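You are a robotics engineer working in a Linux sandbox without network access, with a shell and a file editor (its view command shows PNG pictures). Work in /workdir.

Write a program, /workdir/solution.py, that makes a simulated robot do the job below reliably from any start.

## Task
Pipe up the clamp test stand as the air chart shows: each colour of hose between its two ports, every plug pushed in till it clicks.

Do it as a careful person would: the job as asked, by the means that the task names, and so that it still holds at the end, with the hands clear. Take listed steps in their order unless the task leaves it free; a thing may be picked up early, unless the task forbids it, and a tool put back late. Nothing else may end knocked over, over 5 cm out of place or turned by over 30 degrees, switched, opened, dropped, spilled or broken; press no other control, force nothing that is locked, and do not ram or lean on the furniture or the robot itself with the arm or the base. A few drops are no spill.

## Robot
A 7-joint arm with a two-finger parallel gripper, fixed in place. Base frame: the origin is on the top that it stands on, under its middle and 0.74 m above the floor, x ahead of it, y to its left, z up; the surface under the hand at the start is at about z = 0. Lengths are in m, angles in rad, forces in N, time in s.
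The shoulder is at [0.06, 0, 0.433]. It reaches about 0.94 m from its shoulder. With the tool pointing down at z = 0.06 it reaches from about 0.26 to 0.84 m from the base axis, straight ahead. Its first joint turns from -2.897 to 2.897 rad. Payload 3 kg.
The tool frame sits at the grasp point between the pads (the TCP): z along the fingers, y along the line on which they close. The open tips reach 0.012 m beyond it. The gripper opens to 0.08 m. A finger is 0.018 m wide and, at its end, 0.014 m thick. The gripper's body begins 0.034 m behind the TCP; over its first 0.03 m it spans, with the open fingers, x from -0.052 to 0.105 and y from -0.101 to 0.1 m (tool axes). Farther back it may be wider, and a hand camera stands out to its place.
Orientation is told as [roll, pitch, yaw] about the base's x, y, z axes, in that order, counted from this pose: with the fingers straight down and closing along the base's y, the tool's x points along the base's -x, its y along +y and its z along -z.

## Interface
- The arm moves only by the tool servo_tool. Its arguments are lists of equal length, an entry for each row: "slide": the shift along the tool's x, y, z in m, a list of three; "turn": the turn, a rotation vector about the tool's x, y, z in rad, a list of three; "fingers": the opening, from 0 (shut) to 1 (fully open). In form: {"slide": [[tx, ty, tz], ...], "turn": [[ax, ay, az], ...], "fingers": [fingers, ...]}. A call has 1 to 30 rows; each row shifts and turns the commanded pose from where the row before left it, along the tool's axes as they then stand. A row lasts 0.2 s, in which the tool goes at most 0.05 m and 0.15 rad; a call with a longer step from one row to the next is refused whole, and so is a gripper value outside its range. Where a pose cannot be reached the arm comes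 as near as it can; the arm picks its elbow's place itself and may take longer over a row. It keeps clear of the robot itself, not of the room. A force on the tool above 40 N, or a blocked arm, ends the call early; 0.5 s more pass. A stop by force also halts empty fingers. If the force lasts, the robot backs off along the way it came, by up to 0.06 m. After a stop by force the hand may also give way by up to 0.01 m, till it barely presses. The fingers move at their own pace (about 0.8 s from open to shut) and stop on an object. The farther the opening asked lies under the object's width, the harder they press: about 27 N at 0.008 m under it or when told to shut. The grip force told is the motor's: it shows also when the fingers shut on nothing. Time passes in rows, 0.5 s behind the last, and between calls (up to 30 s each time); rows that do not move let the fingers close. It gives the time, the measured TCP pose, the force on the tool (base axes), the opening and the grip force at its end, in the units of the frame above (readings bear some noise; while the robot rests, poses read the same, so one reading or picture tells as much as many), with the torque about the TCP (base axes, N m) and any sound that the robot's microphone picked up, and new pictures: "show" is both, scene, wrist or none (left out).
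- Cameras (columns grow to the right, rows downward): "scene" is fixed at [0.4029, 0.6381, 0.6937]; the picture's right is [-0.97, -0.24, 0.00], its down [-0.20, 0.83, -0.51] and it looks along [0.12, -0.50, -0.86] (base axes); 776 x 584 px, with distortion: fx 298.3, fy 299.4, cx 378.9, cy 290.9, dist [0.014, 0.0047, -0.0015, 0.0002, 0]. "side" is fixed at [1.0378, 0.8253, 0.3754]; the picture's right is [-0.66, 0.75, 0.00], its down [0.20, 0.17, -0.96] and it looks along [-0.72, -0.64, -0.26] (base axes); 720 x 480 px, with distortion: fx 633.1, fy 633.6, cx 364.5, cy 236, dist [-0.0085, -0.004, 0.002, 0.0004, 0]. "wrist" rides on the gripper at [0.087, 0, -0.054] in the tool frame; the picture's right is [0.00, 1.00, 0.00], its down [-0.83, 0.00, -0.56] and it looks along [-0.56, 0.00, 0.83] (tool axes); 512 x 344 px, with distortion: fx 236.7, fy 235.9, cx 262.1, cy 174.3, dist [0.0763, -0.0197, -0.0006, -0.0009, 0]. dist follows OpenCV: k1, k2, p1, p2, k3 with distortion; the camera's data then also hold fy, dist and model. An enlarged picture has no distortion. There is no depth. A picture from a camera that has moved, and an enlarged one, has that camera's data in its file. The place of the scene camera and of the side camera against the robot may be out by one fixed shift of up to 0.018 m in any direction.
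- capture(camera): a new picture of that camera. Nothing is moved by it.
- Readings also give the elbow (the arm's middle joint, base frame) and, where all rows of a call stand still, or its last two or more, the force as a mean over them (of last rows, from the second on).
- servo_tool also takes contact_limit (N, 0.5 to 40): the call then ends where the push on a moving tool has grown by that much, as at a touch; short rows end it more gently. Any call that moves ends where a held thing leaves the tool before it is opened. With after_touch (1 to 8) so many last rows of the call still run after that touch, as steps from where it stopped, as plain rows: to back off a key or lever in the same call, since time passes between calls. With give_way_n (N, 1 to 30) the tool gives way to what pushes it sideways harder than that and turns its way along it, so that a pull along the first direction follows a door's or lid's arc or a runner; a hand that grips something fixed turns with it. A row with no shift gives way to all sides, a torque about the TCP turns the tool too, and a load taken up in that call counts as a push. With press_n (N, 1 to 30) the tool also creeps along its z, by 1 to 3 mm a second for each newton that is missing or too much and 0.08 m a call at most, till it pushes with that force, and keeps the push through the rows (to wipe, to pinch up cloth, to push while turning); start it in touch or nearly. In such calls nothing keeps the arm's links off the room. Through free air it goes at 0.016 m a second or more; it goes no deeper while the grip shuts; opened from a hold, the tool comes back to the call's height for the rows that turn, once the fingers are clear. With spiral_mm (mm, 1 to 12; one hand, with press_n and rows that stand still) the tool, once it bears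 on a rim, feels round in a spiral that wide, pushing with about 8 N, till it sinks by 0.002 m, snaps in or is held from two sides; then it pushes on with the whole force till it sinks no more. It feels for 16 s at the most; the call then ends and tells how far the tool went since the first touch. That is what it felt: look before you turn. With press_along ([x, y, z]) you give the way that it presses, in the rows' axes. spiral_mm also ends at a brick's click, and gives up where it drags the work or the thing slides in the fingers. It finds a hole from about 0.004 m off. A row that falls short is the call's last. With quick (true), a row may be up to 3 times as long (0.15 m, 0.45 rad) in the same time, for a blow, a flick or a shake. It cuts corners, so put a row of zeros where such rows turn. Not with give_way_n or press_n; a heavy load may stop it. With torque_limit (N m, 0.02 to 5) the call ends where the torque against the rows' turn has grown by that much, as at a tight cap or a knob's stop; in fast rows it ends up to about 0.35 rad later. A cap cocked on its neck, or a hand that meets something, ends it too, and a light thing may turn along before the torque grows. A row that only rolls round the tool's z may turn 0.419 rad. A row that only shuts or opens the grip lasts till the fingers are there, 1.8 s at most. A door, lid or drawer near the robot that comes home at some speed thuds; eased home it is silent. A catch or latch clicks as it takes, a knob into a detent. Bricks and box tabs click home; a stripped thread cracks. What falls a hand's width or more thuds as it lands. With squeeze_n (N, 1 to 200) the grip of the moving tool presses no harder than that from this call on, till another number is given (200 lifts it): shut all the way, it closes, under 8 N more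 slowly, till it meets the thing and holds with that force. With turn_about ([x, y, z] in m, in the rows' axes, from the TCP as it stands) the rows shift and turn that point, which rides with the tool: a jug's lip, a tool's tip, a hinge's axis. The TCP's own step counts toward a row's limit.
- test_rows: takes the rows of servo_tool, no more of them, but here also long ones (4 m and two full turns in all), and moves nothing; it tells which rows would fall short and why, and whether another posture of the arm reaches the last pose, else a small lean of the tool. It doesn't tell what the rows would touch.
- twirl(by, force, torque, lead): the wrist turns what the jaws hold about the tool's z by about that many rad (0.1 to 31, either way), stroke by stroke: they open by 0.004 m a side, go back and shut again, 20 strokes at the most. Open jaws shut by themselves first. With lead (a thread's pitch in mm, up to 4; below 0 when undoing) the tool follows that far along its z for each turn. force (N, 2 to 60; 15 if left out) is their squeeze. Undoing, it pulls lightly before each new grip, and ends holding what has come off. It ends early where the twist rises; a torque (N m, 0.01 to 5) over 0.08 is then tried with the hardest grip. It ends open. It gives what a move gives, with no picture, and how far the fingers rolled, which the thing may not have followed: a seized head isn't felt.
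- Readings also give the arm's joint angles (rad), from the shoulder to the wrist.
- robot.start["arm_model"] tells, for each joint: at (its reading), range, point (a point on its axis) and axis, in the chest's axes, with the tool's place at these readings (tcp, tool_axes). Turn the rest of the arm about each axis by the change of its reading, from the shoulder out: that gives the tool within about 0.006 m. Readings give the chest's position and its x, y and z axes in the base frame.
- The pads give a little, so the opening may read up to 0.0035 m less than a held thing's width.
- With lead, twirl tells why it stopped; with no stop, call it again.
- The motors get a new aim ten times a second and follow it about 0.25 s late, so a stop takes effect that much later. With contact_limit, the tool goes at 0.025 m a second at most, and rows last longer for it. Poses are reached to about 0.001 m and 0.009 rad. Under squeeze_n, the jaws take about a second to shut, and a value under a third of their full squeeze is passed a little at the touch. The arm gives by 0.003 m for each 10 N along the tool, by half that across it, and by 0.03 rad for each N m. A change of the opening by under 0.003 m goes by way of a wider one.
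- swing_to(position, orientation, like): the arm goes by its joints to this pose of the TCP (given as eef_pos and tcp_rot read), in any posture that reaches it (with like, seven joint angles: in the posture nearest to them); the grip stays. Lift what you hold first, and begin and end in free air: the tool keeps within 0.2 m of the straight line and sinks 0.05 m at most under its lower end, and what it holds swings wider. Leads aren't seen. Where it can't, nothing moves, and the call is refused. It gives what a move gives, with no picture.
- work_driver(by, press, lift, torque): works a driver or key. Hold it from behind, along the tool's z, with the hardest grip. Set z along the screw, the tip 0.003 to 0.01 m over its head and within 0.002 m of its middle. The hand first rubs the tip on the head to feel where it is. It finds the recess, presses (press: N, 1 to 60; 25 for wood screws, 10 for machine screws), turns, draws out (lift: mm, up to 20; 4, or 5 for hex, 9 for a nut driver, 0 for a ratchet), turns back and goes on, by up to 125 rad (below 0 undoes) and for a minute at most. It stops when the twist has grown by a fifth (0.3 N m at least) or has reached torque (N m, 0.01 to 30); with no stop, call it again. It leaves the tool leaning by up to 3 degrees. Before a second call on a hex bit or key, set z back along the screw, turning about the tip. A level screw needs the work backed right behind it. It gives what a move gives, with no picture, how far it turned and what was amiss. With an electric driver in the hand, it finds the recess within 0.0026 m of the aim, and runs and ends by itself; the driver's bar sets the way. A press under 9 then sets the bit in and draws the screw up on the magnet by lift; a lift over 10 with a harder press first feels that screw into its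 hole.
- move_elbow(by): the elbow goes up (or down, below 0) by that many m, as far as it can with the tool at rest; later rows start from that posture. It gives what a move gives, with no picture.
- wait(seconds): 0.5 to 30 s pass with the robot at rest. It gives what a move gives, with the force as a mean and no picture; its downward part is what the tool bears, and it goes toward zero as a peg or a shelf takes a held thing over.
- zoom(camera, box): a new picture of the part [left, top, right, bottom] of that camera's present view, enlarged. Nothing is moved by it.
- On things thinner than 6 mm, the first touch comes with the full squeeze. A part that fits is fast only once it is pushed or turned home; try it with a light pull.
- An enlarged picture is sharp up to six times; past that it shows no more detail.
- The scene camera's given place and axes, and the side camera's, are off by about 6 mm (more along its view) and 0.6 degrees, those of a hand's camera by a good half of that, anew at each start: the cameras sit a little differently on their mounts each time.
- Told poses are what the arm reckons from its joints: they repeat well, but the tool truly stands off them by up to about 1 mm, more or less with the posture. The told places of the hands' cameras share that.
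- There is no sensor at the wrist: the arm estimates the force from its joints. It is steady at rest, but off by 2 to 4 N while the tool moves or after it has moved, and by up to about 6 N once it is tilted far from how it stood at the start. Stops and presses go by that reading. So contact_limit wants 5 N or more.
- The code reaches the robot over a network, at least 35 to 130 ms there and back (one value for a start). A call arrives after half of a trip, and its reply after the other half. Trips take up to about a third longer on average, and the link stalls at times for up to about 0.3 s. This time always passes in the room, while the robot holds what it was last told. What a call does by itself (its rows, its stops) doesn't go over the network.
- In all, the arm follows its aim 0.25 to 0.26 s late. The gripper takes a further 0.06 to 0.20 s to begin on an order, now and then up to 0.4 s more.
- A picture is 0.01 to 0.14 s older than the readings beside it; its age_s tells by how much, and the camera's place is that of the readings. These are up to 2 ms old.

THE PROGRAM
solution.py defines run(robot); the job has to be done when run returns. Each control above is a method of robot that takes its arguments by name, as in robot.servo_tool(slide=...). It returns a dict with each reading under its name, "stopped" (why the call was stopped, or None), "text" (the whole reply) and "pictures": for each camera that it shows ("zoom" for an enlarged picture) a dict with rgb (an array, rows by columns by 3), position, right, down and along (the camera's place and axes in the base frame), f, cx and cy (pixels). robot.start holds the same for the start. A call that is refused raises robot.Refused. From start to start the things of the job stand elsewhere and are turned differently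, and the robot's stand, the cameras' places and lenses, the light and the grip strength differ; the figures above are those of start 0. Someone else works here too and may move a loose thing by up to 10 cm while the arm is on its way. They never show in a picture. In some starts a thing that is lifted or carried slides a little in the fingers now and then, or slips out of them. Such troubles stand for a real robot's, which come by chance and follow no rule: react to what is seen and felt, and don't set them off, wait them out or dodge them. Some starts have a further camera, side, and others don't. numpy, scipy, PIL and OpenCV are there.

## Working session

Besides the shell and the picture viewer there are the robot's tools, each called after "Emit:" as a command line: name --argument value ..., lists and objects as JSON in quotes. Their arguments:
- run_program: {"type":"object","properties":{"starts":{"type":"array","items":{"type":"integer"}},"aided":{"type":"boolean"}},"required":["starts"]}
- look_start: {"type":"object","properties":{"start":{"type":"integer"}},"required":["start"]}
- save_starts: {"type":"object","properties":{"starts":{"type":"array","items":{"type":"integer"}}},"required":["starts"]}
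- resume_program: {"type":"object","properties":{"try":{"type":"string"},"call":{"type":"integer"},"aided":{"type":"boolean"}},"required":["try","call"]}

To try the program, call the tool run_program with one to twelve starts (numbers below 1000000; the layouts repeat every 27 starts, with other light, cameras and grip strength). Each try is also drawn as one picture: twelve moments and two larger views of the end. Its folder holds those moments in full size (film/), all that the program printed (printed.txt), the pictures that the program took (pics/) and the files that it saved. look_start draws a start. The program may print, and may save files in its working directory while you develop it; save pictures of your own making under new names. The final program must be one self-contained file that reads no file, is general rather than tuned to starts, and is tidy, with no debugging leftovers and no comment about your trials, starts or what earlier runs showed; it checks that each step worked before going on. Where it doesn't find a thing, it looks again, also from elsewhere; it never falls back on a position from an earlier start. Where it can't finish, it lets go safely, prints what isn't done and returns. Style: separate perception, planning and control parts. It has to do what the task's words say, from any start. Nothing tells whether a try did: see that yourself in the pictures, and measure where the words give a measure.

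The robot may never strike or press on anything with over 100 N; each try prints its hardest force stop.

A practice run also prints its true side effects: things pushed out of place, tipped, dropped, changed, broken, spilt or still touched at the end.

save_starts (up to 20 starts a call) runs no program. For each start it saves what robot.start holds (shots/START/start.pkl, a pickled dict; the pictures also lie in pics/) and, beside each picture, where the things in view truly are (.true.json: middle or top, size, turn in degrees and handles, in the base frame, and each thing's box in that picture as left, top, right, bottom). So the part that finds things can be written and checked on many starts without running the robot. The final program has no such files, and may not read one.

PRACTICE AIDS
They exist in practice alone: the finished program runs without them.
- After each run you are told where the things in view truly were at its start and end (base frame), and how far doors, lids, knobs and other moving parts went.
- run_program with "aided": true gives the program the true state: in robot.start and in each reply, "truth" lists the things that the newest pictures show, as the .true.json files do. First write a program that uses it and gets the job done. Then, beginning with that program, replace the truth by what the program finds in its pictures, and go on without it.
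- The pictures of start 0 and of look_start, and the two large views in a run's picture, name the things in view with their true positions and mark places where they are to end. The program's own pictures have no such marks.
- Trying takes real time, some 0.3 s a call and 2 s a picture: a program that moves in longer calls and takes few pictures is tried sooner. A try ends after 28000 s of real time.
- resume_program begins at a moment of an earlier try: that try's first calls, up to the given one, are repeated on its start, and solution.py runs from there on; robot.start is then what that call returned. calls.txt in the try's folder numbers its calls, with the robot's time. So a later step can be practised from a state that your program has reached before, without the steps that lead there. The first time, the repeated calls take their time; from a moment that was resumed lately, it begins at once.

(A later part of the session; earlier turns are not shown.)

```bash
cd /workdir && cat src/22_plan.py
```

```text
# ---- room for the hand ------------------------------------------------------

def block_surface(near, far, spacing):
    """Points on the faces of a block of the hand."""
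    nx, ny, nz = (int(abs(size) / spacing) + 2 for size in (far[1] - far[0], far[3] - far[2], far[4] - near[4]))
    grid = np.array([plane_grid(np.linspace(x0, x1, nx), np.linspace(y0, y1, ny), z)
                     for x0, x1, y0, y1, z in np.linspace(near, far, nz)])
    outside = np.ones(grid.shape[:3], bool)
    outside[1:-1, 1:-1, 1:-1] = False
    return grid[outside]


@lru_cache
def finger_shape(opening):
    """All that the fingers sweep as they close from an opening on a plug."""
    finger = block_surface((-0.009, 0.009, 0.006, opening / 2 + 0.014, 0.012),
                           (-0.011, 0.011, 0.006, opening / 2 + 0.029, -0.034), 0.003)
    return cKDTree(np.concatenate([finger, finger * (1, -1, 1)]))


BODY_SHAPE = cKDTree(np.concatenate([block_surface(*block, 0.006) for block in HAND_BLOCKS]))


class Room:
    """What stands and lies in the way of the hand when it handles one hose."""

    def __init__(self, stand, hoses, colour):
        self.stand = stand
        self.filled = set().union(*(hose.ports for hose in hoses.values()))
        self.strands = np.concatenate([hose.points for other, hose in hoses.items() if other != colour])
        plugs = [plug.point(np.array([-0.015, -0.005, 0.005, 0.014]))
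                 for other, hose in hoses.items() if other != colour for plug in hose.plugs]
        self.plugs = np.reshape(plugs, (-1, 3))

    def _gap(self, points, spared):
        tops = [top + UP * 0.036 * (port in self.filled) for port, top in PORTS.items() if port != spared]
        local = self.stand.to_local(points)
        low = points[:, 2] < 0.125
        gaps = (points[:, 2], 0.9 * (local[:, 1] - CHART_FRONT + 0.45 * local[:, 2]),
                box_distance(local[low], (PLATE,) + FITTINGS), post_distance(local[low], tops),
                box_distance(points, ROBOT_MOUNT) - 0.002)
        return min(gap.min(initial=0.03) for gap in gaps)

    def gaps(self, pose, opening, spared=None):
        """How far the fingers, and the rest of the hand, stay from all fixed things."""
        frame = pose.frame
        return np.array([self._gap(frame.to_base(shape.data), spared)
                         for shape in (finger_shape(opening), BODY_SHAPE)])

    def crowding(self, pose, opening):
        """0 with all other hoses and plugs well clear, 1 or more where the hand would touch one."""
        def overlap(shape, points, radius):
            gap = shape.query(pose.frame.to_local(points), distance_upper_bound=0.02)[0].min(initial=1.0)
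            return np.clip((radius + 0.004 - gap) / 0.004, 0, 1.3)

        fingers = finger_shape(opening)
        return (overlap(fingers, self.strands, HOSE_RADIUS) ** 2 + 0.2 * overlap(BODY_SHAPE, self.strands, 0.004)
                + overlap(fingers, self.plugs, HEX_RADIUS) ** 2 + overlap(BODY_SHAPE, self.plugs, 0.006) ** 2)

    def elbow_room(self, place):
        """Distance from a place to the nearest other hose or plug."""
        return np.linalg.norm(np.concatenate([self.strands, self.plugs]) - place, axis=1).min(initial=1.0)

    def raised_clear(self, pose):
        while np.any(self.gaps(pose, PICK_OPENING) < (0.004, 0.008)) and pose.tip[2] < 0.4:
            pose = pose.shifted(UP * 0.005)
        return pose


# ---- choices ----------------------------------------------------------------

PICK_OPENING = 0.026
RELEASE_OPENING = 0.022
GRIP_BEHIND = 0.008         # the hand holds a plug this far behind its middle
LOOK_HEIGHT = 0.04          # from this far over a grasp, the hand looks and goes straight down
SIGHT_HEIGHT = 0.024        # the same over a port
WHOLE_LENGTH = HOSE_LENGTH + 2 * PLUG_HALF      # from one plug's tail to the other's nose
HANG_DROP, HANG_BACK = 0.42, 0.045              # where the other nose hangs, from a hand with a plug
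TETHER = 0.29               # a free plug is dragged along once it is this far from the other's port
CARRY_HEIGHT = 0.24
PINCH_COST = 3.0


@dataclass
class Grasp:
    """A way to take hold: of a plug, or else of the hose, to draw its end out into the open."""
    cost: float
    colour: str
    pose: Pose
    plug: Part = None
    root: np.ndarray = None     # the end of a pinched hose that stays
    tail: float = 0.0           # the length of the end that is moved
    turn: float = 0.0           # the hand's heading against that end's


def shortfall(value, wanted):
    return np.clip(1 - value / wanted, 0, None) ** 2


def tip_drop(lean):
    """How far the fingers' lowest corner is under the grasp point."""
    return 0.012 * np.cos(np.radians(lean)) + 0.009 * abs(np.sin(np.radians(lean)))


def grasp_pose(plug, heading, lean, rise):
    tilt = np.degrees(np.arcsin(plug.axis[2]))
    above = np.cross(plug.axis, heading_vector(heading + 90.0))
    pose = Pose(plug.point(-GRIP_BEHIND) + rise * above, heading, lean + tilt)
    return pose.at_height(max(pose.tip[2], tip_drop(pose.lean) + 0.001))


def seat_pose(held, port, heading):
    lean = -np.degrees(np.arctan2(held.axis[0], held.axis[2]))
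    return Pose(port + UP * SHOULDER - tool_axes(heading, lean) @ held.centre, heading, lean)


def withdrawn(pose, by):
    return pose.shifted(-by * pose.frame.axes[:, 2])


def windings(heading):
    """The values of a heading that the wrist may be wound to."""
    return [value for value in heading % 360 + np.array([0.0, 360.0]) if value < 470]


def lengths_along(points, start):
    """Length of hose from the point nearest to `start` to each of its points."""
    gaps = np.linalg.norm(points[:, None] - points, axis=2)
    links = np.maximum(gaps * (gaps < 0.012), minimum_spanning_tree(gaps).toarray())
    offsets = np.linalg.norm(points - start, axis=1)
    return dijkstra(links, directed=False, indices=offsets.argmin()) + offsets.min()


def cheapest(grasps):
    return min(grasps, key=lambda grasp: grasp.cost, default=None)


class Planner:
    """Chooses grasps, places and ways for the hoses as they were last seen."""

    def __init__(self, kinematics, stand, hoses):
        self.kinematics, self.stand, self.hoses = kinematics, stand, hoses
        self.rooms = {colour: Room(stand, hoses, colour) for colour in COLOURS}

    def port(self, name):
        return self.stand.to_base(PORTS[name])

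    def _reachable(self, grasps, above=LOOK_HEIGHT):
        """The grasps that the arm can take, dearer near its limits."""
        if not grasps:
            return []
        margins = self.kinematics.solve([grasp.pose for grasp in grasps], above)[1]
        return [replace(grasp, cost=grasp.cost + 2 * shortfall(margin, 0.3))
                for grasp, margin in zip(grasps, margins) if margin > 0.06]

    # ---- what to take -------------------------------------------------------

    def plug_grasps(self, colour, plug):
        room, grasps = self.rooms[colour], []
        for heading, skew, lean, rise in itertools.product(
                windings(heading_of(plug.axis)), (0, -12, 12), (45, 41, 37), (0.009, 0.012)):
            pose = grasp_pose(plug, heading + skew, lean, rise)
            fingers, body = room.gaps(pose, PICK_OPENING)
            if fingers > 0.0003 and body > 0.003:
                cost = (3 * room.crowding(pose, PICK_OPENING) + 2 * shortfall(body, 0.009)
                        + 0.07 * abs(skew) + 0.15 * (45 - lean) + 250 * (rise - 0.009))
                grasps.append(Grasp(cost, colour, pose, plug))
        return self._reachable(grasps)

    def roots(self, colour):
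        """Where the hose is fast, or else both of its ends."""
        hose = self.hoses[colour]
        if hose.ports:
            return [self.port(min(hose.ports)) + UP * (SHOULDER + PLUG_HALF)]
        if len(hose.points) == 0:
            return [self.stand.origin]
        end = hose.points[lengths_along(hose.points, hose.points[0]).argmax()]
        return [end, hose.points[lengths_along(hose.points, end).argmax()]]

    def pinches(self, colour):
        """Ways to take the hose itself, the nearer to a free end the better."""
        room, points, grasps = self.rooms[colour], self.hoses[colour].points, []
        for root in self.roots(colour) if len(points) else []:
            lengths = lengths_along(points, root)
            for k in np.unique(lengths // 0.018, return_index=True)[1]:
                near = np.linalg.norm(points - points[k], axis=1) < 0.012
                way = unit((lengths[near] - lengths[near].mean()) @ points[near] + 1e-12)
                tail = max(WHOLE_LENGTH, min(lengths.max(), 0.44) + 0.035) - lengths[k]
                if near.sum() < 5 or abs(way[2]) > 0.75 or not 0.02 < tail < 0.34:
                    continue
                for turn, lean in itertools.product((-30, 0, 30, 150, 180, 210), (0, 25)):
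                    pose = Pose(points[near].mean(0) + UP * (tip_drop(lean) - 0.001),
                                nearest_turn(heading_of(way) + turn, 275), lean)
                    if np.all(room.gaps(pose, PICK_OPENING) > (0.0003, 0.005)):
                        cost = (PINCH_COST + 8 * max(tail - 0.07, 0) + 3 * room.crowding(pose, PICK_OPENING)
                                + 0.02 * lean + 0.5 * (turn % 180 > 0) + 1.0 * (turn < 90))
                        grasps.append(Grasp(cost, colour, pose, None, root, tail, turn))
        return self._reachable(grasps)

    def next_grasp(self, piping, tried):
        """The best grasp to go on with, shunning those `tried` in vain; None if there is none.

        A hose that is begun is finished first, and upper hoses go before lower ones.
        """
        counts = {colour: len(hose.ports) for colour, hose in self.hoses.items()}
        empty = set(PORTS) - self.rooms[COLOURS[0]].filled
        delays = {colour: (counts[colour] == 0) * (8 + 3 * sum(counts[other] == 0 for other in hose.under)
                                                   + 12 * any(CROWDS.get(port) in empty for port in piping[colour]))
                  for colour, hose in self.hoses.items() if counts[colour] < 2}

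        def weighed(grasp):
            alike = [other for other in tried
                     if other.colour == grasp.colour and (other.plug is None) == (grasp.plug is None)]
            vain = sum(0.8 + 1.5 * (np.linalg.norm(other.pose.tip - grasp.pose.tip) < 0.025) for other in alike)
            return replace(grasp, cost=grasp.cost + delays[grasp.colour] + vain)

        grasps = [weighed(grasp) for colour in delays for plug in self.hoses[colour].plugs
                  for grasp in self.plug_grasps(colour, plug)]
        for colour in sorted(delays, key=delays.get):
            if not grasps or cheapest(grasps).cost > PINCH_COST + delays[colour]:
                grasps += map(weighed, self.pinches(colour))
        return cheapest(grasps)

    # ---- where to put it ----------------------------------------------------

    def landing(self, colour, anchor, farthest, near):
        """A plug lying on the open bench, easy to take, its hose leading to the anchor; or None."""
        room, grasps = self.rooms[colour], []
        for local in plane_grid(np.r_[-0.30:0.36:0.025], np.r_[0.11:0.215:0.0125], PLUG_REST).reshape(-1, 3):
            place = self.stand.to_base(local)
            slack = farthest - np.linalg.norm((place - anchor)[:2])
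            plug = Part(place, heading_vector(heading_of(place - anchor)), UP)
            for heading in windings(heading_of(plug.axis)) if 0 < slack < 0.1 else []:
                pose = grasp_pose(plug, heading, 45, 0.009)
                cost = (3 * shortfall(room.elbow_room(place), 0.045) + 4 * abs(local[1] - 0.16)
                        + 10 * slack + 5 * abs(local[0] - self.stand.to_local(near)[0]))
                grasps.append(Grasp(cost, colour, pose, plug))
        grasps = self._reachable(grasps)
        for skew in (-18, 18) if grasps else ():
            poses = [replace(grasp.pose, heading=grasp.pose.heading + skew).shifted(-0.015 * grasp.plug.axis)
                     for grasp in grasps]
            for grasp, pose, margin in zip(grasps, poses, self.kinematics.solve(poses)[1]):
                grasp.cost += shortfall(max(margin, 0), 0.2) + shortfall(room.gaps(pose, PICK_OPENING)[1], 0.008)
        return cheapest(grasps)

    def insertion(self, colour, held, port, from_heading):
        """The hand's pose with the held plug home in the port, or None.

        The hand stays on the side away from the hose's other port, and twists the hose little.
        """
        room, begun = self.rooms[colour], bool(self.hoses[colour].ports)
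        away = heading_of(self.port(port) - self.roots(colour)[0]) if begun else 90
        seats = self._reachable([Grasp(0.0, colour, seat_pose(held, self.port(port), heading))
                                 for heading in np.r_[40:200:4.0, 340:490:4.0]], SIGHT_HEIGHT)
        options = []
        for seat in seats:
            pose = seat.pose
            gap = min(room.gaps(other, RELEASE_OPENING, port).min()
                      for other in [pose.shifted(UP * -0.002)] + [withdrawn(pose, by) for by in (0.015, 0.03, 0.08)])
            seat.cost += (5 * shortfall(gap, 0.012) + room.crowding(pose, RELEASE_OPENING)
                          + abs(pose.heading - from_heading) / (300 if begun else 1000)
                          + abs(nearest_turn(pose.heading, away) - away) / 200)
            options += [seat] * int(gap > 0.002)
        return cheapest(options).pose if options else None

    # ---- by which way -------------------------------------------------------

    def aloft(self, place, heading, height):
        """An easy pose with the fingers down, over the bench before the stand and near a place."""
        local = self.stand.to_local(place)
        tip = self.stand.to_base([local[0], np.clip(local[1], 0.07, 0.21), height])
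        shoulder = self.kinematics.points[0]
        span = np.array([0.34 if height < 0.4 else 0.28, 0.68])
        tip[0] = np.clip(tip[0], *(shoulder[0] + np.sqrt(np.maximum(span ** 2 - tip[1] ** 2, 0.01))))
        side = heading_of(tip - shoulder)
        return Pose(tip, np.clip(heading, side + 80, side + 370), 0.0)

    def way_to_port(self, colour, start, seat):
        """Poses by which a hose's second plug is carried; the wrist is wound with the fingers down."""
        way = [start.at_height(max(start.tip[2], 0.16))]
        if np.sum(box_distance(self.stand.to_local(self.hoses[colour].points), [UNDER_LEVER]) == 0) > 3:
            way += [Pose(self.stand.to_base(place), start.heading, 0.0) for place in ROUND_LEVER]
        for share in (0.25, 0.75) if abs(seat.heading - start.heading) > 120 else (0.5,):
            between = start.toward(seat, share)
            way.append(self.aloft(between.tip, between.heading, CARRY_HEIGHT))
        return [tethered(pose, self.roots(colour)[0], 0.31) for pose in way]

    def way_to_draw_out(self, grasp, landing):
        """Poses by which a pinched hose's end is lifted, hung over the landing place and laid down."""
        height = max(grasp.tail + 0.04, 0.14)
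        heading = nearest_turn(landing.pose.heading + grasp.turn, grasp.pose.heading)
        over = self.aloft(landing.plug.point(PLUG_HALF), heading, height)
        low = replace(over, tip=landing.plug.point(PLUG_HALF - grasp.tail) + UP * 0.015)
        way = [grasp.pose.shifted(UP * 0.06), self.aloft(grasp.pose.tip, grasp.pose.heading, height), over, low]
        if self.hoses[grasp.colour].ports:
            way[1:] = [tethered(pose, grasp.root, 0.9 * (WHOLE_LENGTH - grasp.tail) - 0.03) for pose in way[1:]]
        return way[:1] + [self.rooms[grasp.colour].raised_clear(pose) for pose in way[1:]]


def tethered(pose, root, reach):
    offset = pose.tip - root
    return replace(pose, tip=root + offset * min(1, reach / np.linalg.norm(offset)))
```

```bash
cd /workdir && cat src/30_arm.py src/32_job.py
```

```text
# =============================================================================
# Control
# =============================================================================

class Setback(Exception):
    """A step did not work; the job goes on from a new look at the bench."""


class Arm:
    """Moves the hand and takes pictures with its camera."""

    def __init__(self, robot):
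        self.robot = robot
        self.reading = robot.start
        self.kinematics = Kinematics(robot.start)
        self.lens = Picture(robot.start["pictures"]["wrist"])
        self.aim = self.measured()
        self.camera_axes = self.aim.axes.T @ self.lens.told.axes
        self.opening = FULL_OPENING
        self.mount = np.zeros(6)
        self.holding = None         # the least width of what is held
        self.clicked = False

    def measured(self):
        turn = Rotation.from_euler("xyz", self.reading["tcp_rot"]).as_matrix()
        return Frame(np.array(self.reading["eef_pos"], float), turn @ TOOL_DOWN)

    @property
    def angles(self):
        return np.array(self.reading["joint angles"])

    @property
    def pose(self):
        return self.kinematics.pose_of(self.aim, self.angles)

    @property
    def force(self):
        return np.array(self.reading["ft_force"])

    def _move(self, control, goal, **arguments):
        """Run a control that takes the tool to a goal; True if it got there."""
        try:
            self.reading = control(**arguments)
        except self.robot.Refused:
            return False
        heard = [line for line in self.reading["text"].splitlines() if "heard" in line]
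        self.clicked |= any(sound in line for line in heard for sound in ("snap", "click"))
        here = self.measured()
        arrived = (not self.reading["stopped"] and np.linalg.norm(here.origin - goal.origin) < 0.012
                   and np.linalg.norm(here.axes - goal.axes) < 0.1)
        self.aim = goal if arrived else here
        if self.holding and self.reading["grip_width"] < self.holding:
            self.holding = None
            raise Setback("it slipped out of the fingers")
        return arrived

    def glide(self, goal, speed=0.1, rest=0, **options):
        """Take the tool straight to a frame; False if something stopped it."""
        shift = goal.origin - self.aim.origin
        turn = Rotation.from_matrix(self.aim.axes.T @ goal.axes).as_rotvec()
        count = int(min(max(np.linalg.norm(shift) / speed / 0.2, np.linalg.norm(turn) / 0.12) + 1, 30 - rest))
        slides = [shift / count @ self.aim.axes @ rotation(turn * k / count) for k in range(count)]
        still = [[0.0, 0.0, 0.0]] * rest
        return self._move(self.robot.servo_tool, goal, slide=[slide.tolist() for slide in slides] + still,
                          turn=[(turn / count).tolist()] * count + still,
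                          fingers=[self.opening / FULL_OPENING] * (count + rest), **options)

    def shift(self, by, **options):
        return self.glide(self.aim.shifted(by), **options)

    def stay(self, rows=1):
        self.glide(self.aim, rest=rows - 1)

    def set_opening(self, width):
        self.opening, self.holding = width, None
        self.stay(2)

    def _swing(self, angles):
        places, axes = self.kinematics.forward(angles[None])[:2]
        turn = Rotation.from_matrix(axes[0] @ TOOL_DOWN)
        before = self.reading
        arrived = self._move(self.robot.swing_to, Frame(places[0], turn.as_matrix() @ TOOL_DOWN),
                             position=places[0].tolist(), orientation=turn.as_euler("xyz").tolist(),
                             like=angles.tolist())
        if self.reading is not before and self.reading["stopped"]:
            raise Setback("the arm was stopped on its way")
        return arrived

    def travel(self, pose, above=0.0, via=()):
        """Go to a pose, or that far above it, in its best posture and by way of other poses."""
        (last,), (margin,) = self.kinematics.solve([pose], above)
        goal = pose.shifted(UP * above)
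        if margin < 0:
            raise Setback("a pose is out of reach")
        for angles in self.kinematics.route(self.angles, last, [self.pose, *via, goal]):
            self._swing(angles)
        if not self._swing(last):
            raise Setback("the arm found no way")

    def _zoom(self, box):
        reply = self.robot.zoom(camera="wrist", box=[int(edge) for edge in box])
        return Picture(reply["pictures"]["zoom"], self.mount)

    def wide_pictures(self, eye, heading, lean):
        """All that the camera sees past the fingers from there, in six enlarged tiles."""
        self.travel(pose_with_eye(eye, heading, lean))
        self.stay()
        return [self._zoom((x, y, x + 182, y + 123)) for x in (0, 165, 330) for y in (0, 118)]

    def close_picture(self, points, border):
        """An enlarged picture of these points with a border (m) round them."""
        self.lens.told = Frame(self.aim.to_base(HAND_CAMERA), self.aim.axes @ self.camera_axes)
        self.lens.remount(self.mount)
        pixels = self.lens.project(points)
        size = np.array(self.lens.rgb.shape[1::-1])
        span = np.ptp(pixels, axis=0) + 2 * border * self.lens.scale(np.mean(points, 0))
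        span = size * np.clip((span / size).max(), 1 / 6, 0.9)
        corner = np.clip((pixels.min(0) + pixels.max(0) - span) / 2, 0, size - span)
        return self._zoom((*corner, *(corner + span)))


# Places for the camera: (eye, heading, lean), about the searched spot or in the stand's frame.
SEARCH_VIEWS = (((-0.12, 0.0, 0.42), 180, 20), ((0.0, 0.04, 0.42), 270, 32), ((0.16, -0.02, 0.42), 360, 24))
VALVE_VIEWS = (((-0.04, 0.02, 0.22), 180, 15), ((0.06, 0.02, 0.22), 360, 15))
CHART_VIEWS = (((0.0, 0.10, 0.36), 270, 78), ((0.10, 0.06, 0.34), 265, 75), ((-0.08, 0.06, 0.34), 275, 75))
BENCH_VIEWS = (((-0.09, 0.03, 0.52), 270, 22), ((0.09, 0.03, 0.52), 270, 22), ((0.0, 0.21, 0.52), 270, 40))
VIEW_SHIFTS = ((0.0, 0.0, 0.0), (0.05, 0.03, -0.03), (-0.04, 0.05, 0.04))

# How firmly a fit keeps to what is known: shifts along, and turns about, the camera's axes.
LYING = (50, 50, 400, 20, 3, 3)
LOOSELY_HELD = (100, 100, 100, 8, 8, 8)
STILL_HELD = (300, 300, 6000, 200, 8, 30)
FIXED = (300, 600, 2500, 1e4, 1e4, 1e4)

MOST_STEPS = 40


class Job:
    """Runs the whole job, one grasp at a time, with a new look before each."""

    def __init__(self, robot):
        self.arm = Arm(robot)
        self.stand = self.cast = self.piping = self.finder = self.planner = None
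        self.latched = set()        # ports whose plug has clicked in
        self.tried = []             # grasps that brought no plug home since the last one did
        self.held = None            # the plug in the hand, in the tool's frame

    # ---- looking ------------------------------------------------------------

    def find_stand(self):
        arm = self.arm
        for side in (15, -15, 45, -45, 0, 30):
            spot = 0.47 * heading_vector(float(side))
            pictures = [picture for eye, heading, lean in SEARCH_VIEWS
                        for picture in arm.wide_pictures(spot + eye, heading, lean)]
            found = locate_stand(pictures)
            if found:
                break
        else:
            raise Setback("the test stand was not found")
        self.stand, arm.mount = found
        self.cast = colour_cast(pictures, self.stand)
        for eye, heading, lean in VALVE_VIEWS:
            pose = pose_with_eye(self.stand.to_base(eye), heading, lean)
            arm.travel(pose, via=[arm.pose.at_height(CARRY_HEIGHT), pose.at_height(CARRY_HEIGHT)])
            arm.stay()
            pictures.append(arm.close_picture(self.stand.to_base(PORT_TOPS[:5]), 0.02))
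        self.stand, arm.mount = locate_stand(pictures) or found
        arm.shift(UP * 0.1)

    def view(self, eye, heading, lean):
        return View(self.arm.wide_pictures(self.stand.to_base(eye), heading, lean), self.cast)

    def find_piping(self):
        for place in CHART_VIEWS:
            self.piping = read_chart(self.view(*place))
            if self.piping:
                self.finder = HoseFinder(self.stand, self.piping)
                return
        raise Setback("the air chart could not be read")

    def survey(self, shift):
        views = [self.view(np.add(eye, shift), *turn) for eye, *turn in BENCH_VIEWS]
        self.latched -= self.finder.open_ports(views)
        self.planner = Planner(self.arm.kinematics, self.stand, self.finder.find(views, self.latched))

    def plug_fitter(self, plug, border):
        return EdgeFitter(self.arm.close_picture(plug.point(np.array([-PLUG_HALF, PLUG_HALF])), border), plug_edges)

    def examine_lying(self, plug):
        """The exact pose of a plug under the hand."""
        guesses = variants(plug, range(-15, 16, 3), (0,), (0, 30))
        plug, quality = self.plug_fitter(plug, 0.012).fit(guesses, 0.009, LYING)
        if quality < 0.45:
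            raise Setback("the plug is not where it was seen")
        return plug

    def examine_held(self, fitter, trust):
        """Measure how the plug sits in the fingers; it counts as moved if that fits better by `trust`."""
        plug = self.held.carried_by(self.arm.aim)
        kept, kept_quality = fitter.fit([plug], 0.001, STILL_HELD)
        moved, quality = fitter.fit(variants(plug, (0,), range(-24, 25, 8), (0, 15, 30, 45)), 0.008, LOOSELY_HELD)
        if max(quality, kept_quality) < 0.4:
            raise Setback("the plug is not properly in the fingers")
        self.held = (moved if quality > kept_quality + trust else kept).within(self.arm.aim)

    # ---- taking and laying --------------------------------------------------

    def approach(self, pose):
        self.arm.travel(pose, LOOK_HEIGHT, [pose.at_height(max(CARRY_HEIGHT, pose.tip[2] + 0.1))])

    def take_plug(self, grasp):
        arm = self.arm
        arm.set_opening(0.05)
        self.approach(grasp.pose)
        arm.stay()
        plug = self.examine_lying(grasp.plug)
        exact = cheapest([other for other in self.planner.plug_grasps(grasp.colour, plug)
                          if abs(other.pose.heading - grasp.pose.heading) < 45])
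        if exact is None:
            raise Setback("there is no room to take the plug")
        arm.opening = PICK_OPENING
        arm.glide(exact.pose.frame.shifted(UP * 0.02), speed=0.04, rest=1)
        arm.glide(exact.pose.frame, speed=0.02, contact_limit=10)
        if arm.aim.origin[2] > exact.pose.tip[2] + 0.004:
            raise Setback("something is in the way of the fingers")
        arm.set_opening(0.0)
        if not 0.0115 < arm.reading["grip_width"] < 0.0175:
            raise Setback("the fingers did not close on one plug")
        arm.holding = 0.008
        seen = plug.within(arm.aim)
        self.held = Part(seen.centre * (1, 0, 1), unit(seen.axis * (1, 0, 1)), unit(np.cross((0, 1, 0), seen.axis)))
        arm.shift(UP * 0.07, speed=0.06, rest=1)
        self.examine_held(self.plug_fitter(self.held.carried_by(arm.aim), 0.006), trust=-0.03)

    def take_hose(self, grasp):
        arm, pose = self.arm, grasp.pose
        arm.set_opening(PICK_OPENING)
        self.approach(pose)
        arm.glide(pose.frame.shifted(UP * 0.015), speed=0.04)
        arm.glide(pose.at_height(max(pose.tip[2] - 0.006, tip_drop(pose.lean))).frame, speed=0.012, contact_limit=7)
        arm.set_opening(0.0)
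        if arm.reading["grip_width"] < 0.001:
            raise Setback("the fingers missed the hose")
        arm.holding = 0.0008

    def find_landing(self, colour, anchor, farthest, near):
        landing = self.planner.landing(colour, anchor, farthest, near)
        if landing is None:
            raise Setback("there is no place to lay the plug")
        return landing

    def draw_out(self, grasp):
        """Bring the end of a pinched hose to the open bench, gently, as it may be caught."""
        begun = self.planner.hoses[grasp.colour].ports
        landing = self.find_landing(grasp.colour, grasp.root, 0.31 if begun else 0.39,
                                    self.stand.origin if begun else grasp.pose.tip)
        for pose in self.planner.way_to_draw_out(grasp, landing):
            self.arm.glide(pose.frame, contact_limit=11)
            if np.linalg.norm(self.arm.force) > 12:
                raise Setback("the hose is caught")

    def lay_out(self, grasp, port, heading):
        """Lift the hose by the held plug till it hangs free, and land its other plug on the open bench."""
        arm, planner = self.arm, self.planner
        plug = self.find_landing(grasp.colour, planner.port(port), TETHER, self.stand.origin).plug
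        far_end = max(planner.roots(grasp.colour), key=lambda end: np.linalg.norm(end - grasp.pose.tip))
        lifted = planner.aloft(0.3 * arm.pose.tip + 0.7 * far_end, arm.pose.heading, HANG_DROP + 0.07)
        over = planner.aloft(plug.point(PLUG_HALF), heading, HANG_DROP + 0.07)
        over = over.shifted(HANG_BACK * heading_vector(over.heading))
        arm.travel(over, via=[arm.pose.at_height(max(arm.pose.tip[2], 0.16)), lifted])
        arm.stay(5)
        arm.glide(over.at_height(HANG_DROP).frame, speed=0.03)
        arm.shift(-0.14 * plug.axis - 0.04 * UP, speed=0.06)

    def set_down(self, grasp):
        """Lay the held plug back on the open bench."""
        arm, planner = self.arm, self.planner
        root = max(planner.roots(grasp.colour), key=lambda end: np.linalg.norm(end - grasp.pose.tip))
        pose = self.find_landing(grasp.colour, root, TETHER, self.stand.origin).pose
        between = arm.pose.toward(pose, 0.5)
        arm.travel(pose, LOOK_HEIGHT, [arm.pose.at_height(0.18), planner.aloft(between.tip, between.heading, 0.2),
                                       pose.at_height(0.16)])
        arm.glide(pose.frame.shifted(UP * 0.004), contact_limit=8)

    def let_go(self):
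        """Open the fingers, draw them out backward and raise the hand."""
        arm = self.arm
        self.held = None
        arm.set_opening(min(max(RELEASE_OPENING, arm.reading["grip_width"] + 0.007), FULL_OPENING))
        if arm.pose.lean < 0:
            arm.shift(-0.03 * arm.aim.axes[:, 2], speed=0.04)
            arm.shift(-0.05 * arm.aim.axes[:, 2])
        arm.shift(UP * max(0.3 - arm.aim.origin[2], 0))

    # ---- plugging in --------------------------------------------------------

    def sight(self, port, heading):
        """From a picture of both plug and port, the pose that seats the one in the other."""
        arm = self.arm
        arm.stay()
        top = Part(self.planner.port(port), UP, heading_vector(heading))
        picture = arm.close_picture(np.array([top.point(-0.012), arm.aim.to_base(self.held.point(-PLUG_HALF))]), 0.003)
        self.examine_held(EdgeFitter(picture, plug_edges), trust=0.1)
        seen, quality = EdgeFitter(picture, port_edges).fit([top], 0.003, FIXED)
        return seat_pose(self.held, (seen if quality > 0.35 else top).centre, heading)

    def enter(self, seat):
        """Lower the plug's stem into the hole; False if it meets the rim."""
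        arm = self.arm
        arm.glide(seat.shifted(UP * 0.016), speed=0.02, rest=1)
        arm.glide(seat.shifted(UP * 0.007), speed=0.008, contact_limit=9)
        return arm.measured().origin[2] < seat.origin[2] + 0.0095

    def push_home(self, seat):
        """Push harder step by step, till the plug clicks."""
        arm = self.arm
        for extra in (0.002, 0.004, 0.006, 0.008):
            arm.glide(seat.shifted(UP * -extra), speed=0.008)
            if arm.clicked or arm.force[2] > 22:
                break
        arm.glide(seat, speed=0.01)

    def plug_in(self, grasp):
        """Put the held plug into its port: the valve's if the hose's other plug is in already."""
        arm, planner, colour = self.arm, self.planner, grasp.colour
        port = max(set(self.piping[colour]) - self.latched, key=list(PORTS).index)
        pose = planner.insertion(colour, self.held, port, arm.pose.heading)
        if pose is None:
            raise Setback("held like this, the plug cannot be brought to its port")
        way = []
        if planner.hoses[colour].ports:
            way = planner.way_to_port(colour, arm.pose, pose)
        else:
            self.lay_out(grasp, port, pose.heading)
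        arm.travel(pose, SIGHT_HEIGHT, way + [pose.at_height(0.2)])
        arm.clicked = False
        # The picture tells least about the distance from the camera, so that is what is varied.
        for nearer in (0.0, 0.0017, -0.0017, 0.0033, -0.0033):
            seat = self.sight(port, pose.heading).shifted(nearer * heading_vector(pose.heading))
            if planner.rooms[colour].gaps(seat, RELEASE_OPENING, port).min() <= 0:
                raise Setback("the plug has turned too far in the fingers")
            if self.enter(seat.frame):
                self.push_home(seat.frame)
            if arm.clicked:
                self.latched.add(port)
                self.tried.clear()
                return
            arm.glide(seat.frame.shifted(UP * SIGHT_HEIGHT), speed=0.02)
        raise Setback(f"the plug did not go into {port}")

    # ---- the whole job ------------------------------------------------------

    def choose(self):
        """Look the bench over, from other places too if need be; None when all is done."""
        for shift in VIEW_SHIFTS:
            self.arm.set_opening(FULL_OPENING)
            self.survey(shift)
            if len(self.latched) == len(PORTS):
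                return None
            grasp = self.planner.next_grasp(self.piping, self.tried)
            if grasp:
                return grasp
        raise Setback("no hose that is still to do can be taken")

    def handle(self, grasp):
        self.tried.append(grasp)
        try:
            if grasp.plug:
                self.take_plug(grasp)
                self.plug_in(grasp)
            else:
                self.take_hose(grasp)
                self.draw_out(grasp)
        except Setback as setback:
            print(f"With the {grasp.colour} hose: {setback}.")
            if grasp.plug and self.arm.holding:
                with suppress(Setback):
                    self.set_down(grasp)
        finally:
            self.let_go()

    def work(self):
        self.find_stand()
        self.find_piping()
        for _ in range(MOST_STEPS):
            grasp = self.choose()
            if grasp is None:
                return
            self.handle(grasp)


def run(robot):
    job = Job(robot)
    try:
        job.work()
    except Setback as setback:
        print(f"Stopped: {setback}.")
    missing = [port for port in PORTS if port not in job.latched]
    print(f"Not done: no plug in {', '.join(missing)}." if missing else "All ten plugs have clicked in.")
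```

```bash
cd /workdir && cat src/10_pictures.py src/14_scene.py
```

```text
# =============================================================================
# Perception
# =============================================================================

class Picture:
    """An enlarged, hence undistorted, picture with its camera."""

    def __init__(self, data, mount=np.zeros(6)):
        self.rgb = np.asarray(data["rgb"], np.float32)
        self.f = float(data["f"])
        self.middle = np.array([data["cx"], data["cy"]], float)
        axes = np.column_stack([data["right"], data["down"], data["along"]])
        self.told = Frame(np.array(data["position"], float), Rotation.from_matrix(axes).as_matrix())
        self.remount(mount)

    def remount(self, mount):
        """Correct the told camera pose by a shift and a turn in its own axes."""
        self.camera = Frame(self.told.to_base(mount[:3]), self.told.axes @ rotation(mount[3:]))
        self.eye = self.camera.origin

    def project(self, points):
        local = self.camera.to_local(points)
        return self.middle + self.f * local[..., :2] / np.maximum(local[..., 2:], 1e-6)

    def rays(self, pixels):
        flat = (np.asarray(pixels) - self.middle) / self.f
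        return flat @ self.camera.axes[:, :2].T + self.camera.axes[:, 2]

    def scale(self, point):
        """Pixels to the metre at a point."""
        return self.f / self.camera.to_local(point)[2]

    def shows(self, points):
        pixels = self.project(points)
        return np.all((pixels > 1) & (pixels < np.array(self.rgb.shape[1::-1]) - 2), -1)

    def colours_at(self, points):
        return lookup(self.rgb, self.project(points))


def lookup(image, pixels):
    """Bilinear samples of an image at a two-dimensional array of pixels."""
    return cv2.remap(image, np.asarray(pixels, np.float32), None, cv2.INTER_LINEAR,
                     borderMode=cv2.BORDER_REPLICATE)


def plane_grid(xs, ys, z):
    x, y = np.meshgrid(xs, ys)
    return np.stack([x, y, np.full_like(x, z)], -1)


def disc(radius):
    return cv2.getStructuringElement(cv2.MORPH_ELLIPSE, (2 * radius + 1, 2 * radius + 1))


# ---- the stand --------------------------------------------------------------

def centre_of_hole(picture, guess):
    """Fit a circle to the rim of a dark hole; None if it is no port's hole."""
    spokes = heading_vector(np.arange(0.0, 360.0, 10.0))
    radii = np.arange(0.0015, 0.0058, 0.0001)
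    design = np.column_stack([spokes[:, :2], np.ones(len(spokes))])
    centre = guess.copy()
    for _ in range(2):
        grey = picture.colours_at(centre + spokes[:, None] * radii[:, None]).mean(-1)
        rise = np.maximum(np.diff(grey, axis=1), 1e-3) ** 3
        rim = rise @ (radii[1:] - 0.00005) / rise.sum(1)
        circle = np.linalg.lstsq(design, rim, rcond=None)[0]
        centre[:2] += circle[:2]
    is_round = np.std(rim - design @ circle) < 0.00025
    return centre if is_round and 0.0033 < circle[2] < 0.0046 else None


def find_holes(picture):
    """Dark discs in bright rings, placed at the ports' mean height."""
    step, height = 0.0007, 0.064
    rows, columns = picture.rgb.shape[:2]
    rays = picture.rays([(0, 0), (columns, 0), (0, rows), (columns, rows)])
    corners = picture.eye + rays * (height - picture.eye[2]) / np.minimum(rays[:, 2:], -0.5)
    low, high = corners.min(0), corners.max(0)
    grid = plane_grid(np.arange(low[0], high[0], step), np.arange(low[1], high[1], step), height)
    grey = cv2.GaussianBlur(np.log(picture.colours_at(grid).mean(-1) + 10), (0, 0), 0.8)

    def ring(radius, count):
        shifts = np.rint(heading_vector(np.arange(count) * 360.0 / count) * radius / step)
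        return np.array([np.roll(grey, (int(dy), int(dx)), (0, 1)) for dx, dy, _ in shifts])

    contrast = ring(0.0055, 16).min(0) - np.maximum(grey, ring(0.0021, 8).max(0))
    contrast *= ndimage.binary_erosion(picture.shows(grid), iterations=10)
    peaks = (contrast == ndimage.maximum_filter(contrast, 11)) & (contrast > 0.15)
    centres = [centre_of_hole(picture, guess) for guess in grid[peaks]]
    return [centre for centre in centres if centre is not None]


def level_frame(x, y, yaw):
    return Frame(np.array([x, y, 0.0]), rotation(UP * yaw))


def locate_stand(pictures):
    """The stand's frame and the hand camera's mounting error, from the ports' holes.

    Returns None unless enough of the pattern of ports is seen.
    """
    seen = [(picture, hole) for picture in pictures for hole in find_holes(picture)]
    if len(seen) < 7:
        return None
    holes = np.array([hole for _, hole in seen])

    def gaps(place):
        return np.linalg.norm((holes[:, None] - level_frame(*place).to_base(PORT_TOPS))[..., :2], axis=2)

    guesses = [(*(hole - rotation(UP * yaw) @ port)[:2], yaw)
               for hole in holes for port in PORT_TOPS[1:4] for yaw in np.linspace(-0.5, 0.5, 21)]
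    place = min(guesses, key=lambda guess: np.minimum(gaps(guess).min(0), 0.02).sum())
    matches = [(picture, picture.project(hole), gap.argmin())
               for (picture, hole), gap in zip(seen, gaps(place)) if gap.min() < 0.02]
    if len({port for _, _, port in matches}) < 7:
        return None

    def misfit(x):
        for picture in pictures:
            picture.remount(x[3:])
        ports = level_frame(*x[:3]).to_base(PORT_TOPS)
        errors = [picture.project(ports[port]) - pixel for picture, pixel, port in matches]
        return np.concatenate(errors + [x[3:6] * 100, x[6:] * 50])

    start = np.concatenate([place, np.zeros(6)])
    rough = least_squares(misfit, start, loss="soft_l1", x_scale=0.01).x
    best = least_squares(misfit, rough, loss="cauchy", f_scale=0.7, x_scale=0.01).x
    if np.median(np.abs(misfit(best))) > 1.0:
        return None
    return level_frame(*best[:3]), best[3:]


# ---- colours ----------------------------------------------------------------

TINTS = {"red": (0.86, -0.06), "blue": (-0.38, 0.51), "green": (-0.62, -0.48), "yellow": (0.16, -0.93)}
PLATE_TINT = np.array([-0.04, 0.06])


def tint_of(rgb):
    """Red and blue against green, as logarithms: a colour without its brightness."""
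    tone = np.log(rgb + 8)
    return tone[..., ::2] - tone[..., 1:2]


def colour_cast(pictures, stand):
    """The tint that light and camera give to grey, judged from the stand's plate."""
    spots = stand.to_base(plane_grid(np.r_[-0.30:-0.14:20j, 0.13:0.17:6j], np.r_[0.0:0.04:8j], PLATE[5]))
    tints = [tint_of(picture.colours_at(spots))[picture.shows(spots)] for picture in pictures]
    return np.median(np.concatenate(tints), axis=0) - PLATE_TINT


def colour_masks(rgb, cast):
    """Where a picture shows each colour of hose, and where bare metal."""
    rgb = cv2.GaussianBlur(rgb, (0, 0), 0.7)
    tint = tint_of(rgb) - cast
    strength = np.linalg.norm(tint, axis=2)
    masks = {}
    for colour, typical in TINTS.items():
        along = tint @ unit(np.array(typical))
        masks[colour] = (along > 0.48 * np.linalg.norm(typical)) & (along > 0.93 * strength)
    light = np.log(rgb.max(2) + 8)
    shade = cv2.morphologyEx(light, cv2.MORPH_BLACKHAT, np.ones((27, 27), np.uint8))
    grey = (strength < 0.2) & (tint @ (-0.4, 0.9) > -0.06)
    masks["black"] = (strength < 0.2) & (shade > np.where(grey, 0.4, 0.6)) & (light < np.percentile(light, 75) - 0.55)
    masks["black"] &= ~ndimage.binary_dilation(np.any([masks[colour] for colour in TINTS], 0), iterations=2)
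    masks["metal"] = grey & ~masks["black"]
    return masks


def inset(mask):
    """How many pixels each point of a mask lies from its rim."""
    return cv2.distanceTransform(mask.astype(np.uint8), cv2.DIST_L2, cv2.DIST_MASK_PRECISE)


class View(Picture):
    """Tiles taken from one place, joined and sorted by colour."""

    def __init__(self, tiles, cast):
        self.f, self.camera, self.eye = tiles[0].f, tiles[0].camera, tiles[0].eye
        spans = np.array([(np.array([(0, 0), tile.rgb.shape[1::-1]]) - tile.middle) / tile.f for tile in tiles])
        self.middle = -self.f * spans.min((0, 1))
        size = tuple(np.int32(self.middle + self.f * spans.max((0, 1))))
        self.rgb = np.zeros(size[::-1] + (3,), np.float32)
        self.masks = {name: np.zeros(size[::-1], np.float32) for name in COLOURS + ("metal",)}
        for tile in tiles:
            ratio = self.f / tile.f
            placing = np.column_stack([ratio * np.eye(2), self.middle - ratio * tile.middle])
            layers = [(np.float32(mask), self.masks[name]) for name, mask in colour_masks(tile.rgb, cast).items()]
            for layer, whole in layers + [(tile.rgb, self.rgb)]:
                cv2.warpAffine(layer, placing, size, whole, borderMode=cv2.BORDER_TRANSPARENT)
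        self.masks = {name: np.uint8(mask > 0.5) for name, mask in self.masks.items()}
        self.insets = {colour: inset(self.masks[colour]) for colour in COLOURS}

    def sample(self, image, points):
        """Values of an image of this view at any array of points."""
        x, y = np.moveaxis(np.rint(np.clip(self.project(points), 0, np.array(image.shape[::-1]) - 1)), -1, 0)
        return image[y.astype(int), x.astype(int)]

    def blobs(self, colour, least):
        """Middles and radii, in pixels, of the thick patches of a colour."""
        depth = cv2.GaussianBlur(self.insets[colour], (0, 0), 1.5)
        y, x = np.nonzero((depth == cv2.dilate(depth, disc(7))) & (self.insets[colour] > least))
        return np.column_stack([x, y]).astype(float), self.insets[colour][y, x]

    def at_heights(self, pixels, heights):
        """For each pixel, the points of its ray at these heights."""
        rays = self.rays(pixels)[..., None, :]
        return self.eye + rays * ((heights - self.eye[2]) / rays[..., 2])[..., None]


# ---- the chart --------------------------------------------------------------

def chart_dots(view):
    """The round dots in a view, largest first: (colour, pixel)."""
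    circle = heading_vector(np.arange(0.0, 360.0, 10.0))[None, :, :2]
    dots = [(radius, colour, pixel) for colour in COLOURS for pixel, radius in zip(*view.blobs(colour, 4.5))
            if lookup(view.masks[colour], pixel + 1.7 * radius * circle).mean() < 0.17]
    return [dot[1:] for dot in sorted(dots, key=lambda dot: -dot[0])[:24]]


def read_chart(view):
    """The two ports of each colour, or None.

    The chart holds a plan of the stand with a dot of the hose's colour on each port.
    """
    dots = chart_dots(view)
    if len(dots) < len(PORTS):
        return None
    pixels = np.array([pixel for _, pixel in dots])
    plan = PORT_TOPS[:, :2] * (-1, 1)
    seen, model = pixels @ (1, 1j), plan @ (1, 1j)
    best = (np.inf, None)
    for first, last in itertools.permutations(seen, 2):
        scale = (last - first) / (model[4] - model[0])
        if scale.real > abs(scale.imag):
            gaps = np.abs(first + scale * (model - model[0])[:, None] - seen) / abs(scale)
            match = linear_sum_assignment(gaps)
            best = min(best, (gaps[match].sum(), match[1]), key=lambda item: item[0])
    if best[1] is None:
        return None
    mapping, _ = cv2.findHomography(plan, pixels[best[1]])
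    if mapping is None or np.abs(cv2.perspectiveTransform(plan[None], mapping) - pixels[best[1]]).max() > 6:
        return None
    piping = {colour: [port for port, k in zip(PORTS, best[1]) if dots[k][0] == colour] for colour in COLOURS}
    return piping if all(len(ports) == 2 for ports in piping.values()) else None


# ---- hoses and plugs --------------------------------------------------------

@dataclass
class Hose:
    points: np.ndarray      # on its middle line, in no order
    plugs: list             # the loose ones
    ports: set              # where its other plugs stand
    under: set              # colours of the hoses that lie across it


def middle_line(view, colour):
    depth = view.insets[colour]
    return (depth > 0.9) & (depth >= cv2.dilate(depth, np.ones((3, 3))) - 0.45)


def strands_of(points):
    """The points that hang together in pieces of some length."""
    if len(points) == 0:
        return points
    tree = cKDTree(points)
    count, labels = connected_components(tree.sparse_distance_matrix(tree, 0.009), directed=False)
    lengths = np.array([np.linalg.norm(np.ptp(points[labels == k], axis=0)) for k in range(count)])
    return points[((lengths > 0.025) & (np.bincount(labels) >= 8))[labels]]


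def collar_of(views, colour, view, pixel):
    """The point on a pixel's ray where the views agree on a collar, or None."""
    ray = view.at_heights(pixel, np.arange(PLUG_REST, 0.13, 0.002))
    radii = np.array([other.sample(other.insets[colour], ray) * other.camera.to_local(ray)[:, 2] / other.f
                      for other in views])
    best = (np.minimum(radii, 0.0065).sum(0) + 0.0006 * (ray[:, 2] < 0.008)).argmax()
    needed = 2 if ray[best, 2] < 0.012 else 3
    return ray[best] if np.sum((radii[:, best] > 0.004) & (radii[:, best] < 0.0105)) >= needed else None


def plug_at(views, colour, collar):
    """How well metal ahead of a collar and hose behind it bear out a plug, and that plug."""
    heading, tilt = (grid.ravel() for grid in np.meshgrid(np.r_[0:360:3.0], np.radians(np.r_[-80:41:10])))
    axes = heading_vector(heading) * np.cos(tilt)[:, None] + np.outer(np.sin(tilt), UP)
    sides = heading_vector(heading + 90)

    def share(name, stations):
        along, across = np.transpose(stations)[..., None, None] / 1000
        return np.array([view.sample(view.masks[name], collar + along * axes + across * sides).mean(0)
                         for view in views])

    metal = share("metal", [(a, b) for a in (10, 14, 18, 22) for b in (-5.5, -3, 0, 3, 5.5)]
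                  + [(a, b) for a in (27, 30, 33, 35) for b in (-2, 0, 2)])
    hose = share(colour, [(a, 0) for a in range(-18, -7, 2)])
    beside = share(colour, [(a, b) for a in (-14, -18) for b in (-6, 6)])
    score = np.sort(np.sqrt(metal * hose) - 0.5 * beside, axis=0)[-2:].mean(0) + 0.1 * metal.mean(0)
    score -= 0.1 + 0.3 * np.minimum(np.abs(tilt), 0.5) + (collar[2] + 0.0375 * axes[:, 2] < 0)
    best = score.argmax()
    axis = axes[best]
    return score[best], Part(collar - COLLAR_AT * axis, axis, np.cross(axis, sides[best]))


def lying_across(views, colour, trace):
    """Colours that fill the gaps in this hose, as seen from above."""
    votes = dict.fromkeys(COLOURS, 0.0)
    for view in views:
        count, labels = cv2.connectedComponents(view.masks[colour])
        sizes = np.bincount(view.sample(labels, trace), minlength=count)
        parts = [np.argwhere(labels == k) for k in range(1, count) if sizes[k] >= 3]
        for first, second in itertools.combinations(parts, 2):
            gaps, nearest = cKDTree(first).query(second, distance_upper_bound=45)
            k = gaps.argmin()
            if np.isfinite(gaps[k]):
                bridge = tuple(np.rint(np.linspace(first[nearest[k]], second[k], 12)).astype(int).T)
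                for other in COLOURS:
                    votes[other] += view.masks[other][bridge].mean()
    return {other for other in COLOURS if other != colour and votes[other] > 0.9}


class HoseFinder:
    """Finds the hoses in three views from above."""

    def __init__(self, stand, piping):
        self.stand, self.piping = stand, piping
        self.dark_marks = None

    def open_ports(self, views):
        """The ports whose bare hole shows in two of the views."""
        return {port for port, top in zip(PORTS, self.stand.to_base(PORT_TOPS))
                if sum(centre_of_hole(view, top) is not None for view in views) >= 2}

    def find(self, views, latched):
        if self.dark_marks is None:
            self.dark_marks = [(view, cv2.dilate(view.masks["black"], disc(4))) for view in views]
        hoses = {}
        for colour in COLOURS:
            trace, ports = self._trace(views, colour), latched & set(self.piping[colour])
            plugs = self._plugs(views, colour)[:2 - len(ports)]
            hoses[colour] = Hose(trace, plugs, ports, lying_across(views, colour, trace))
        return hoses

    def _credible(self, points, colour):
        """Whether points are over the bench and no part of the stand, the chart or the robot."""
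        local = self.stand.to_local(points)
        x, y, z = np.moveaxis(local, -1, 0)
        marked = np.all([view.sample(marks, points) for view, marks in self.dark_marks], 0)
        return ((np.abs(x) < 0.56) & (y < BENCH_FRONT + 0.01) & (y > CHART_FRONT - 0.03 - 0.3 * z)
                & (box_distance(local, FITTINGS) > 0.001) & (post_distance(local, PORT_TOPS) > 0.001)
                & (box_distance(points, ROBOT_MOUNT) > 0.004)
                & ~(marked & (colour == "black") & (y < PLATE[3] + 0.008 + 0.2 * z)))

    def _trace(self, views, colour):
        """Points where the middle lines of one colour meet from all views."""
        lines = [middle_line(view, colour) for view in views]
        offsets = [np.minimum(inset(~line), 99) for line in lines]
        heights = np.arange(HOSE_RADIUS, 0.22, 0.002)
        found = []
        for view, line in zip(views, lines):
            pixels = np.argwhere(line)[:, ::-1]
            pixels = pixels[np.unique(pixels // 4, axis=0, return_index=True)[1]]
            rays = view.at_heights(pixels, heights)
            miss = np.sqrt(sum(other.sample(offset, rays) ** 2 for other, offset in zip(views, offsets)))
            best = np.arange(len(rays)), (miss + 8 * heights + 0.7 * (heights > 0.005)).argmin(1)
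            found.append(rays[best][miss[best] < 2.1])
        points = np.concatenate(found)
        points = points[np.unique(points // 0.003, axis=0, return_index=True)[1]]
        return strands_of(points[self._credible(points, colour)])

    def _in_the_open(self, collar):
        local = self.stand.to_local(collar)
        return (local[1] > PLATE[2] and box_distance(local, FITTINGS) > 0.012
                and post_distance(local, PORT_TOPS + UP * (SHOULDER + PLUG_HALF)) > 0.006)

    def _plugs(self, views, colour):
        """The plugs of one colour that lie in the open, the surest first."""
        found = []
        for view in views:
            for pixel in view.blobs(colour, 0.004 * view.f / view.eye[2])[0]:
                collar = collar_of(views, colour, view, pixel)
                if collar is not None and self._credible(collar, colour) and self._in_the_open(collar):
                    found.append(plug_at(views, colour, collar))
        plugs = []
        for score, plug in sorted(found, key=lambda item: -item[0]):
            gaps = [np.linalg.norm(other.point(COLLAR_AT) - plug.point(COLLAR_AT)) for other in plugs]
            if score > 0.55 and min(gaps, default=1) > 0.016:
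                plugs.append(plug)
        return plugs
```

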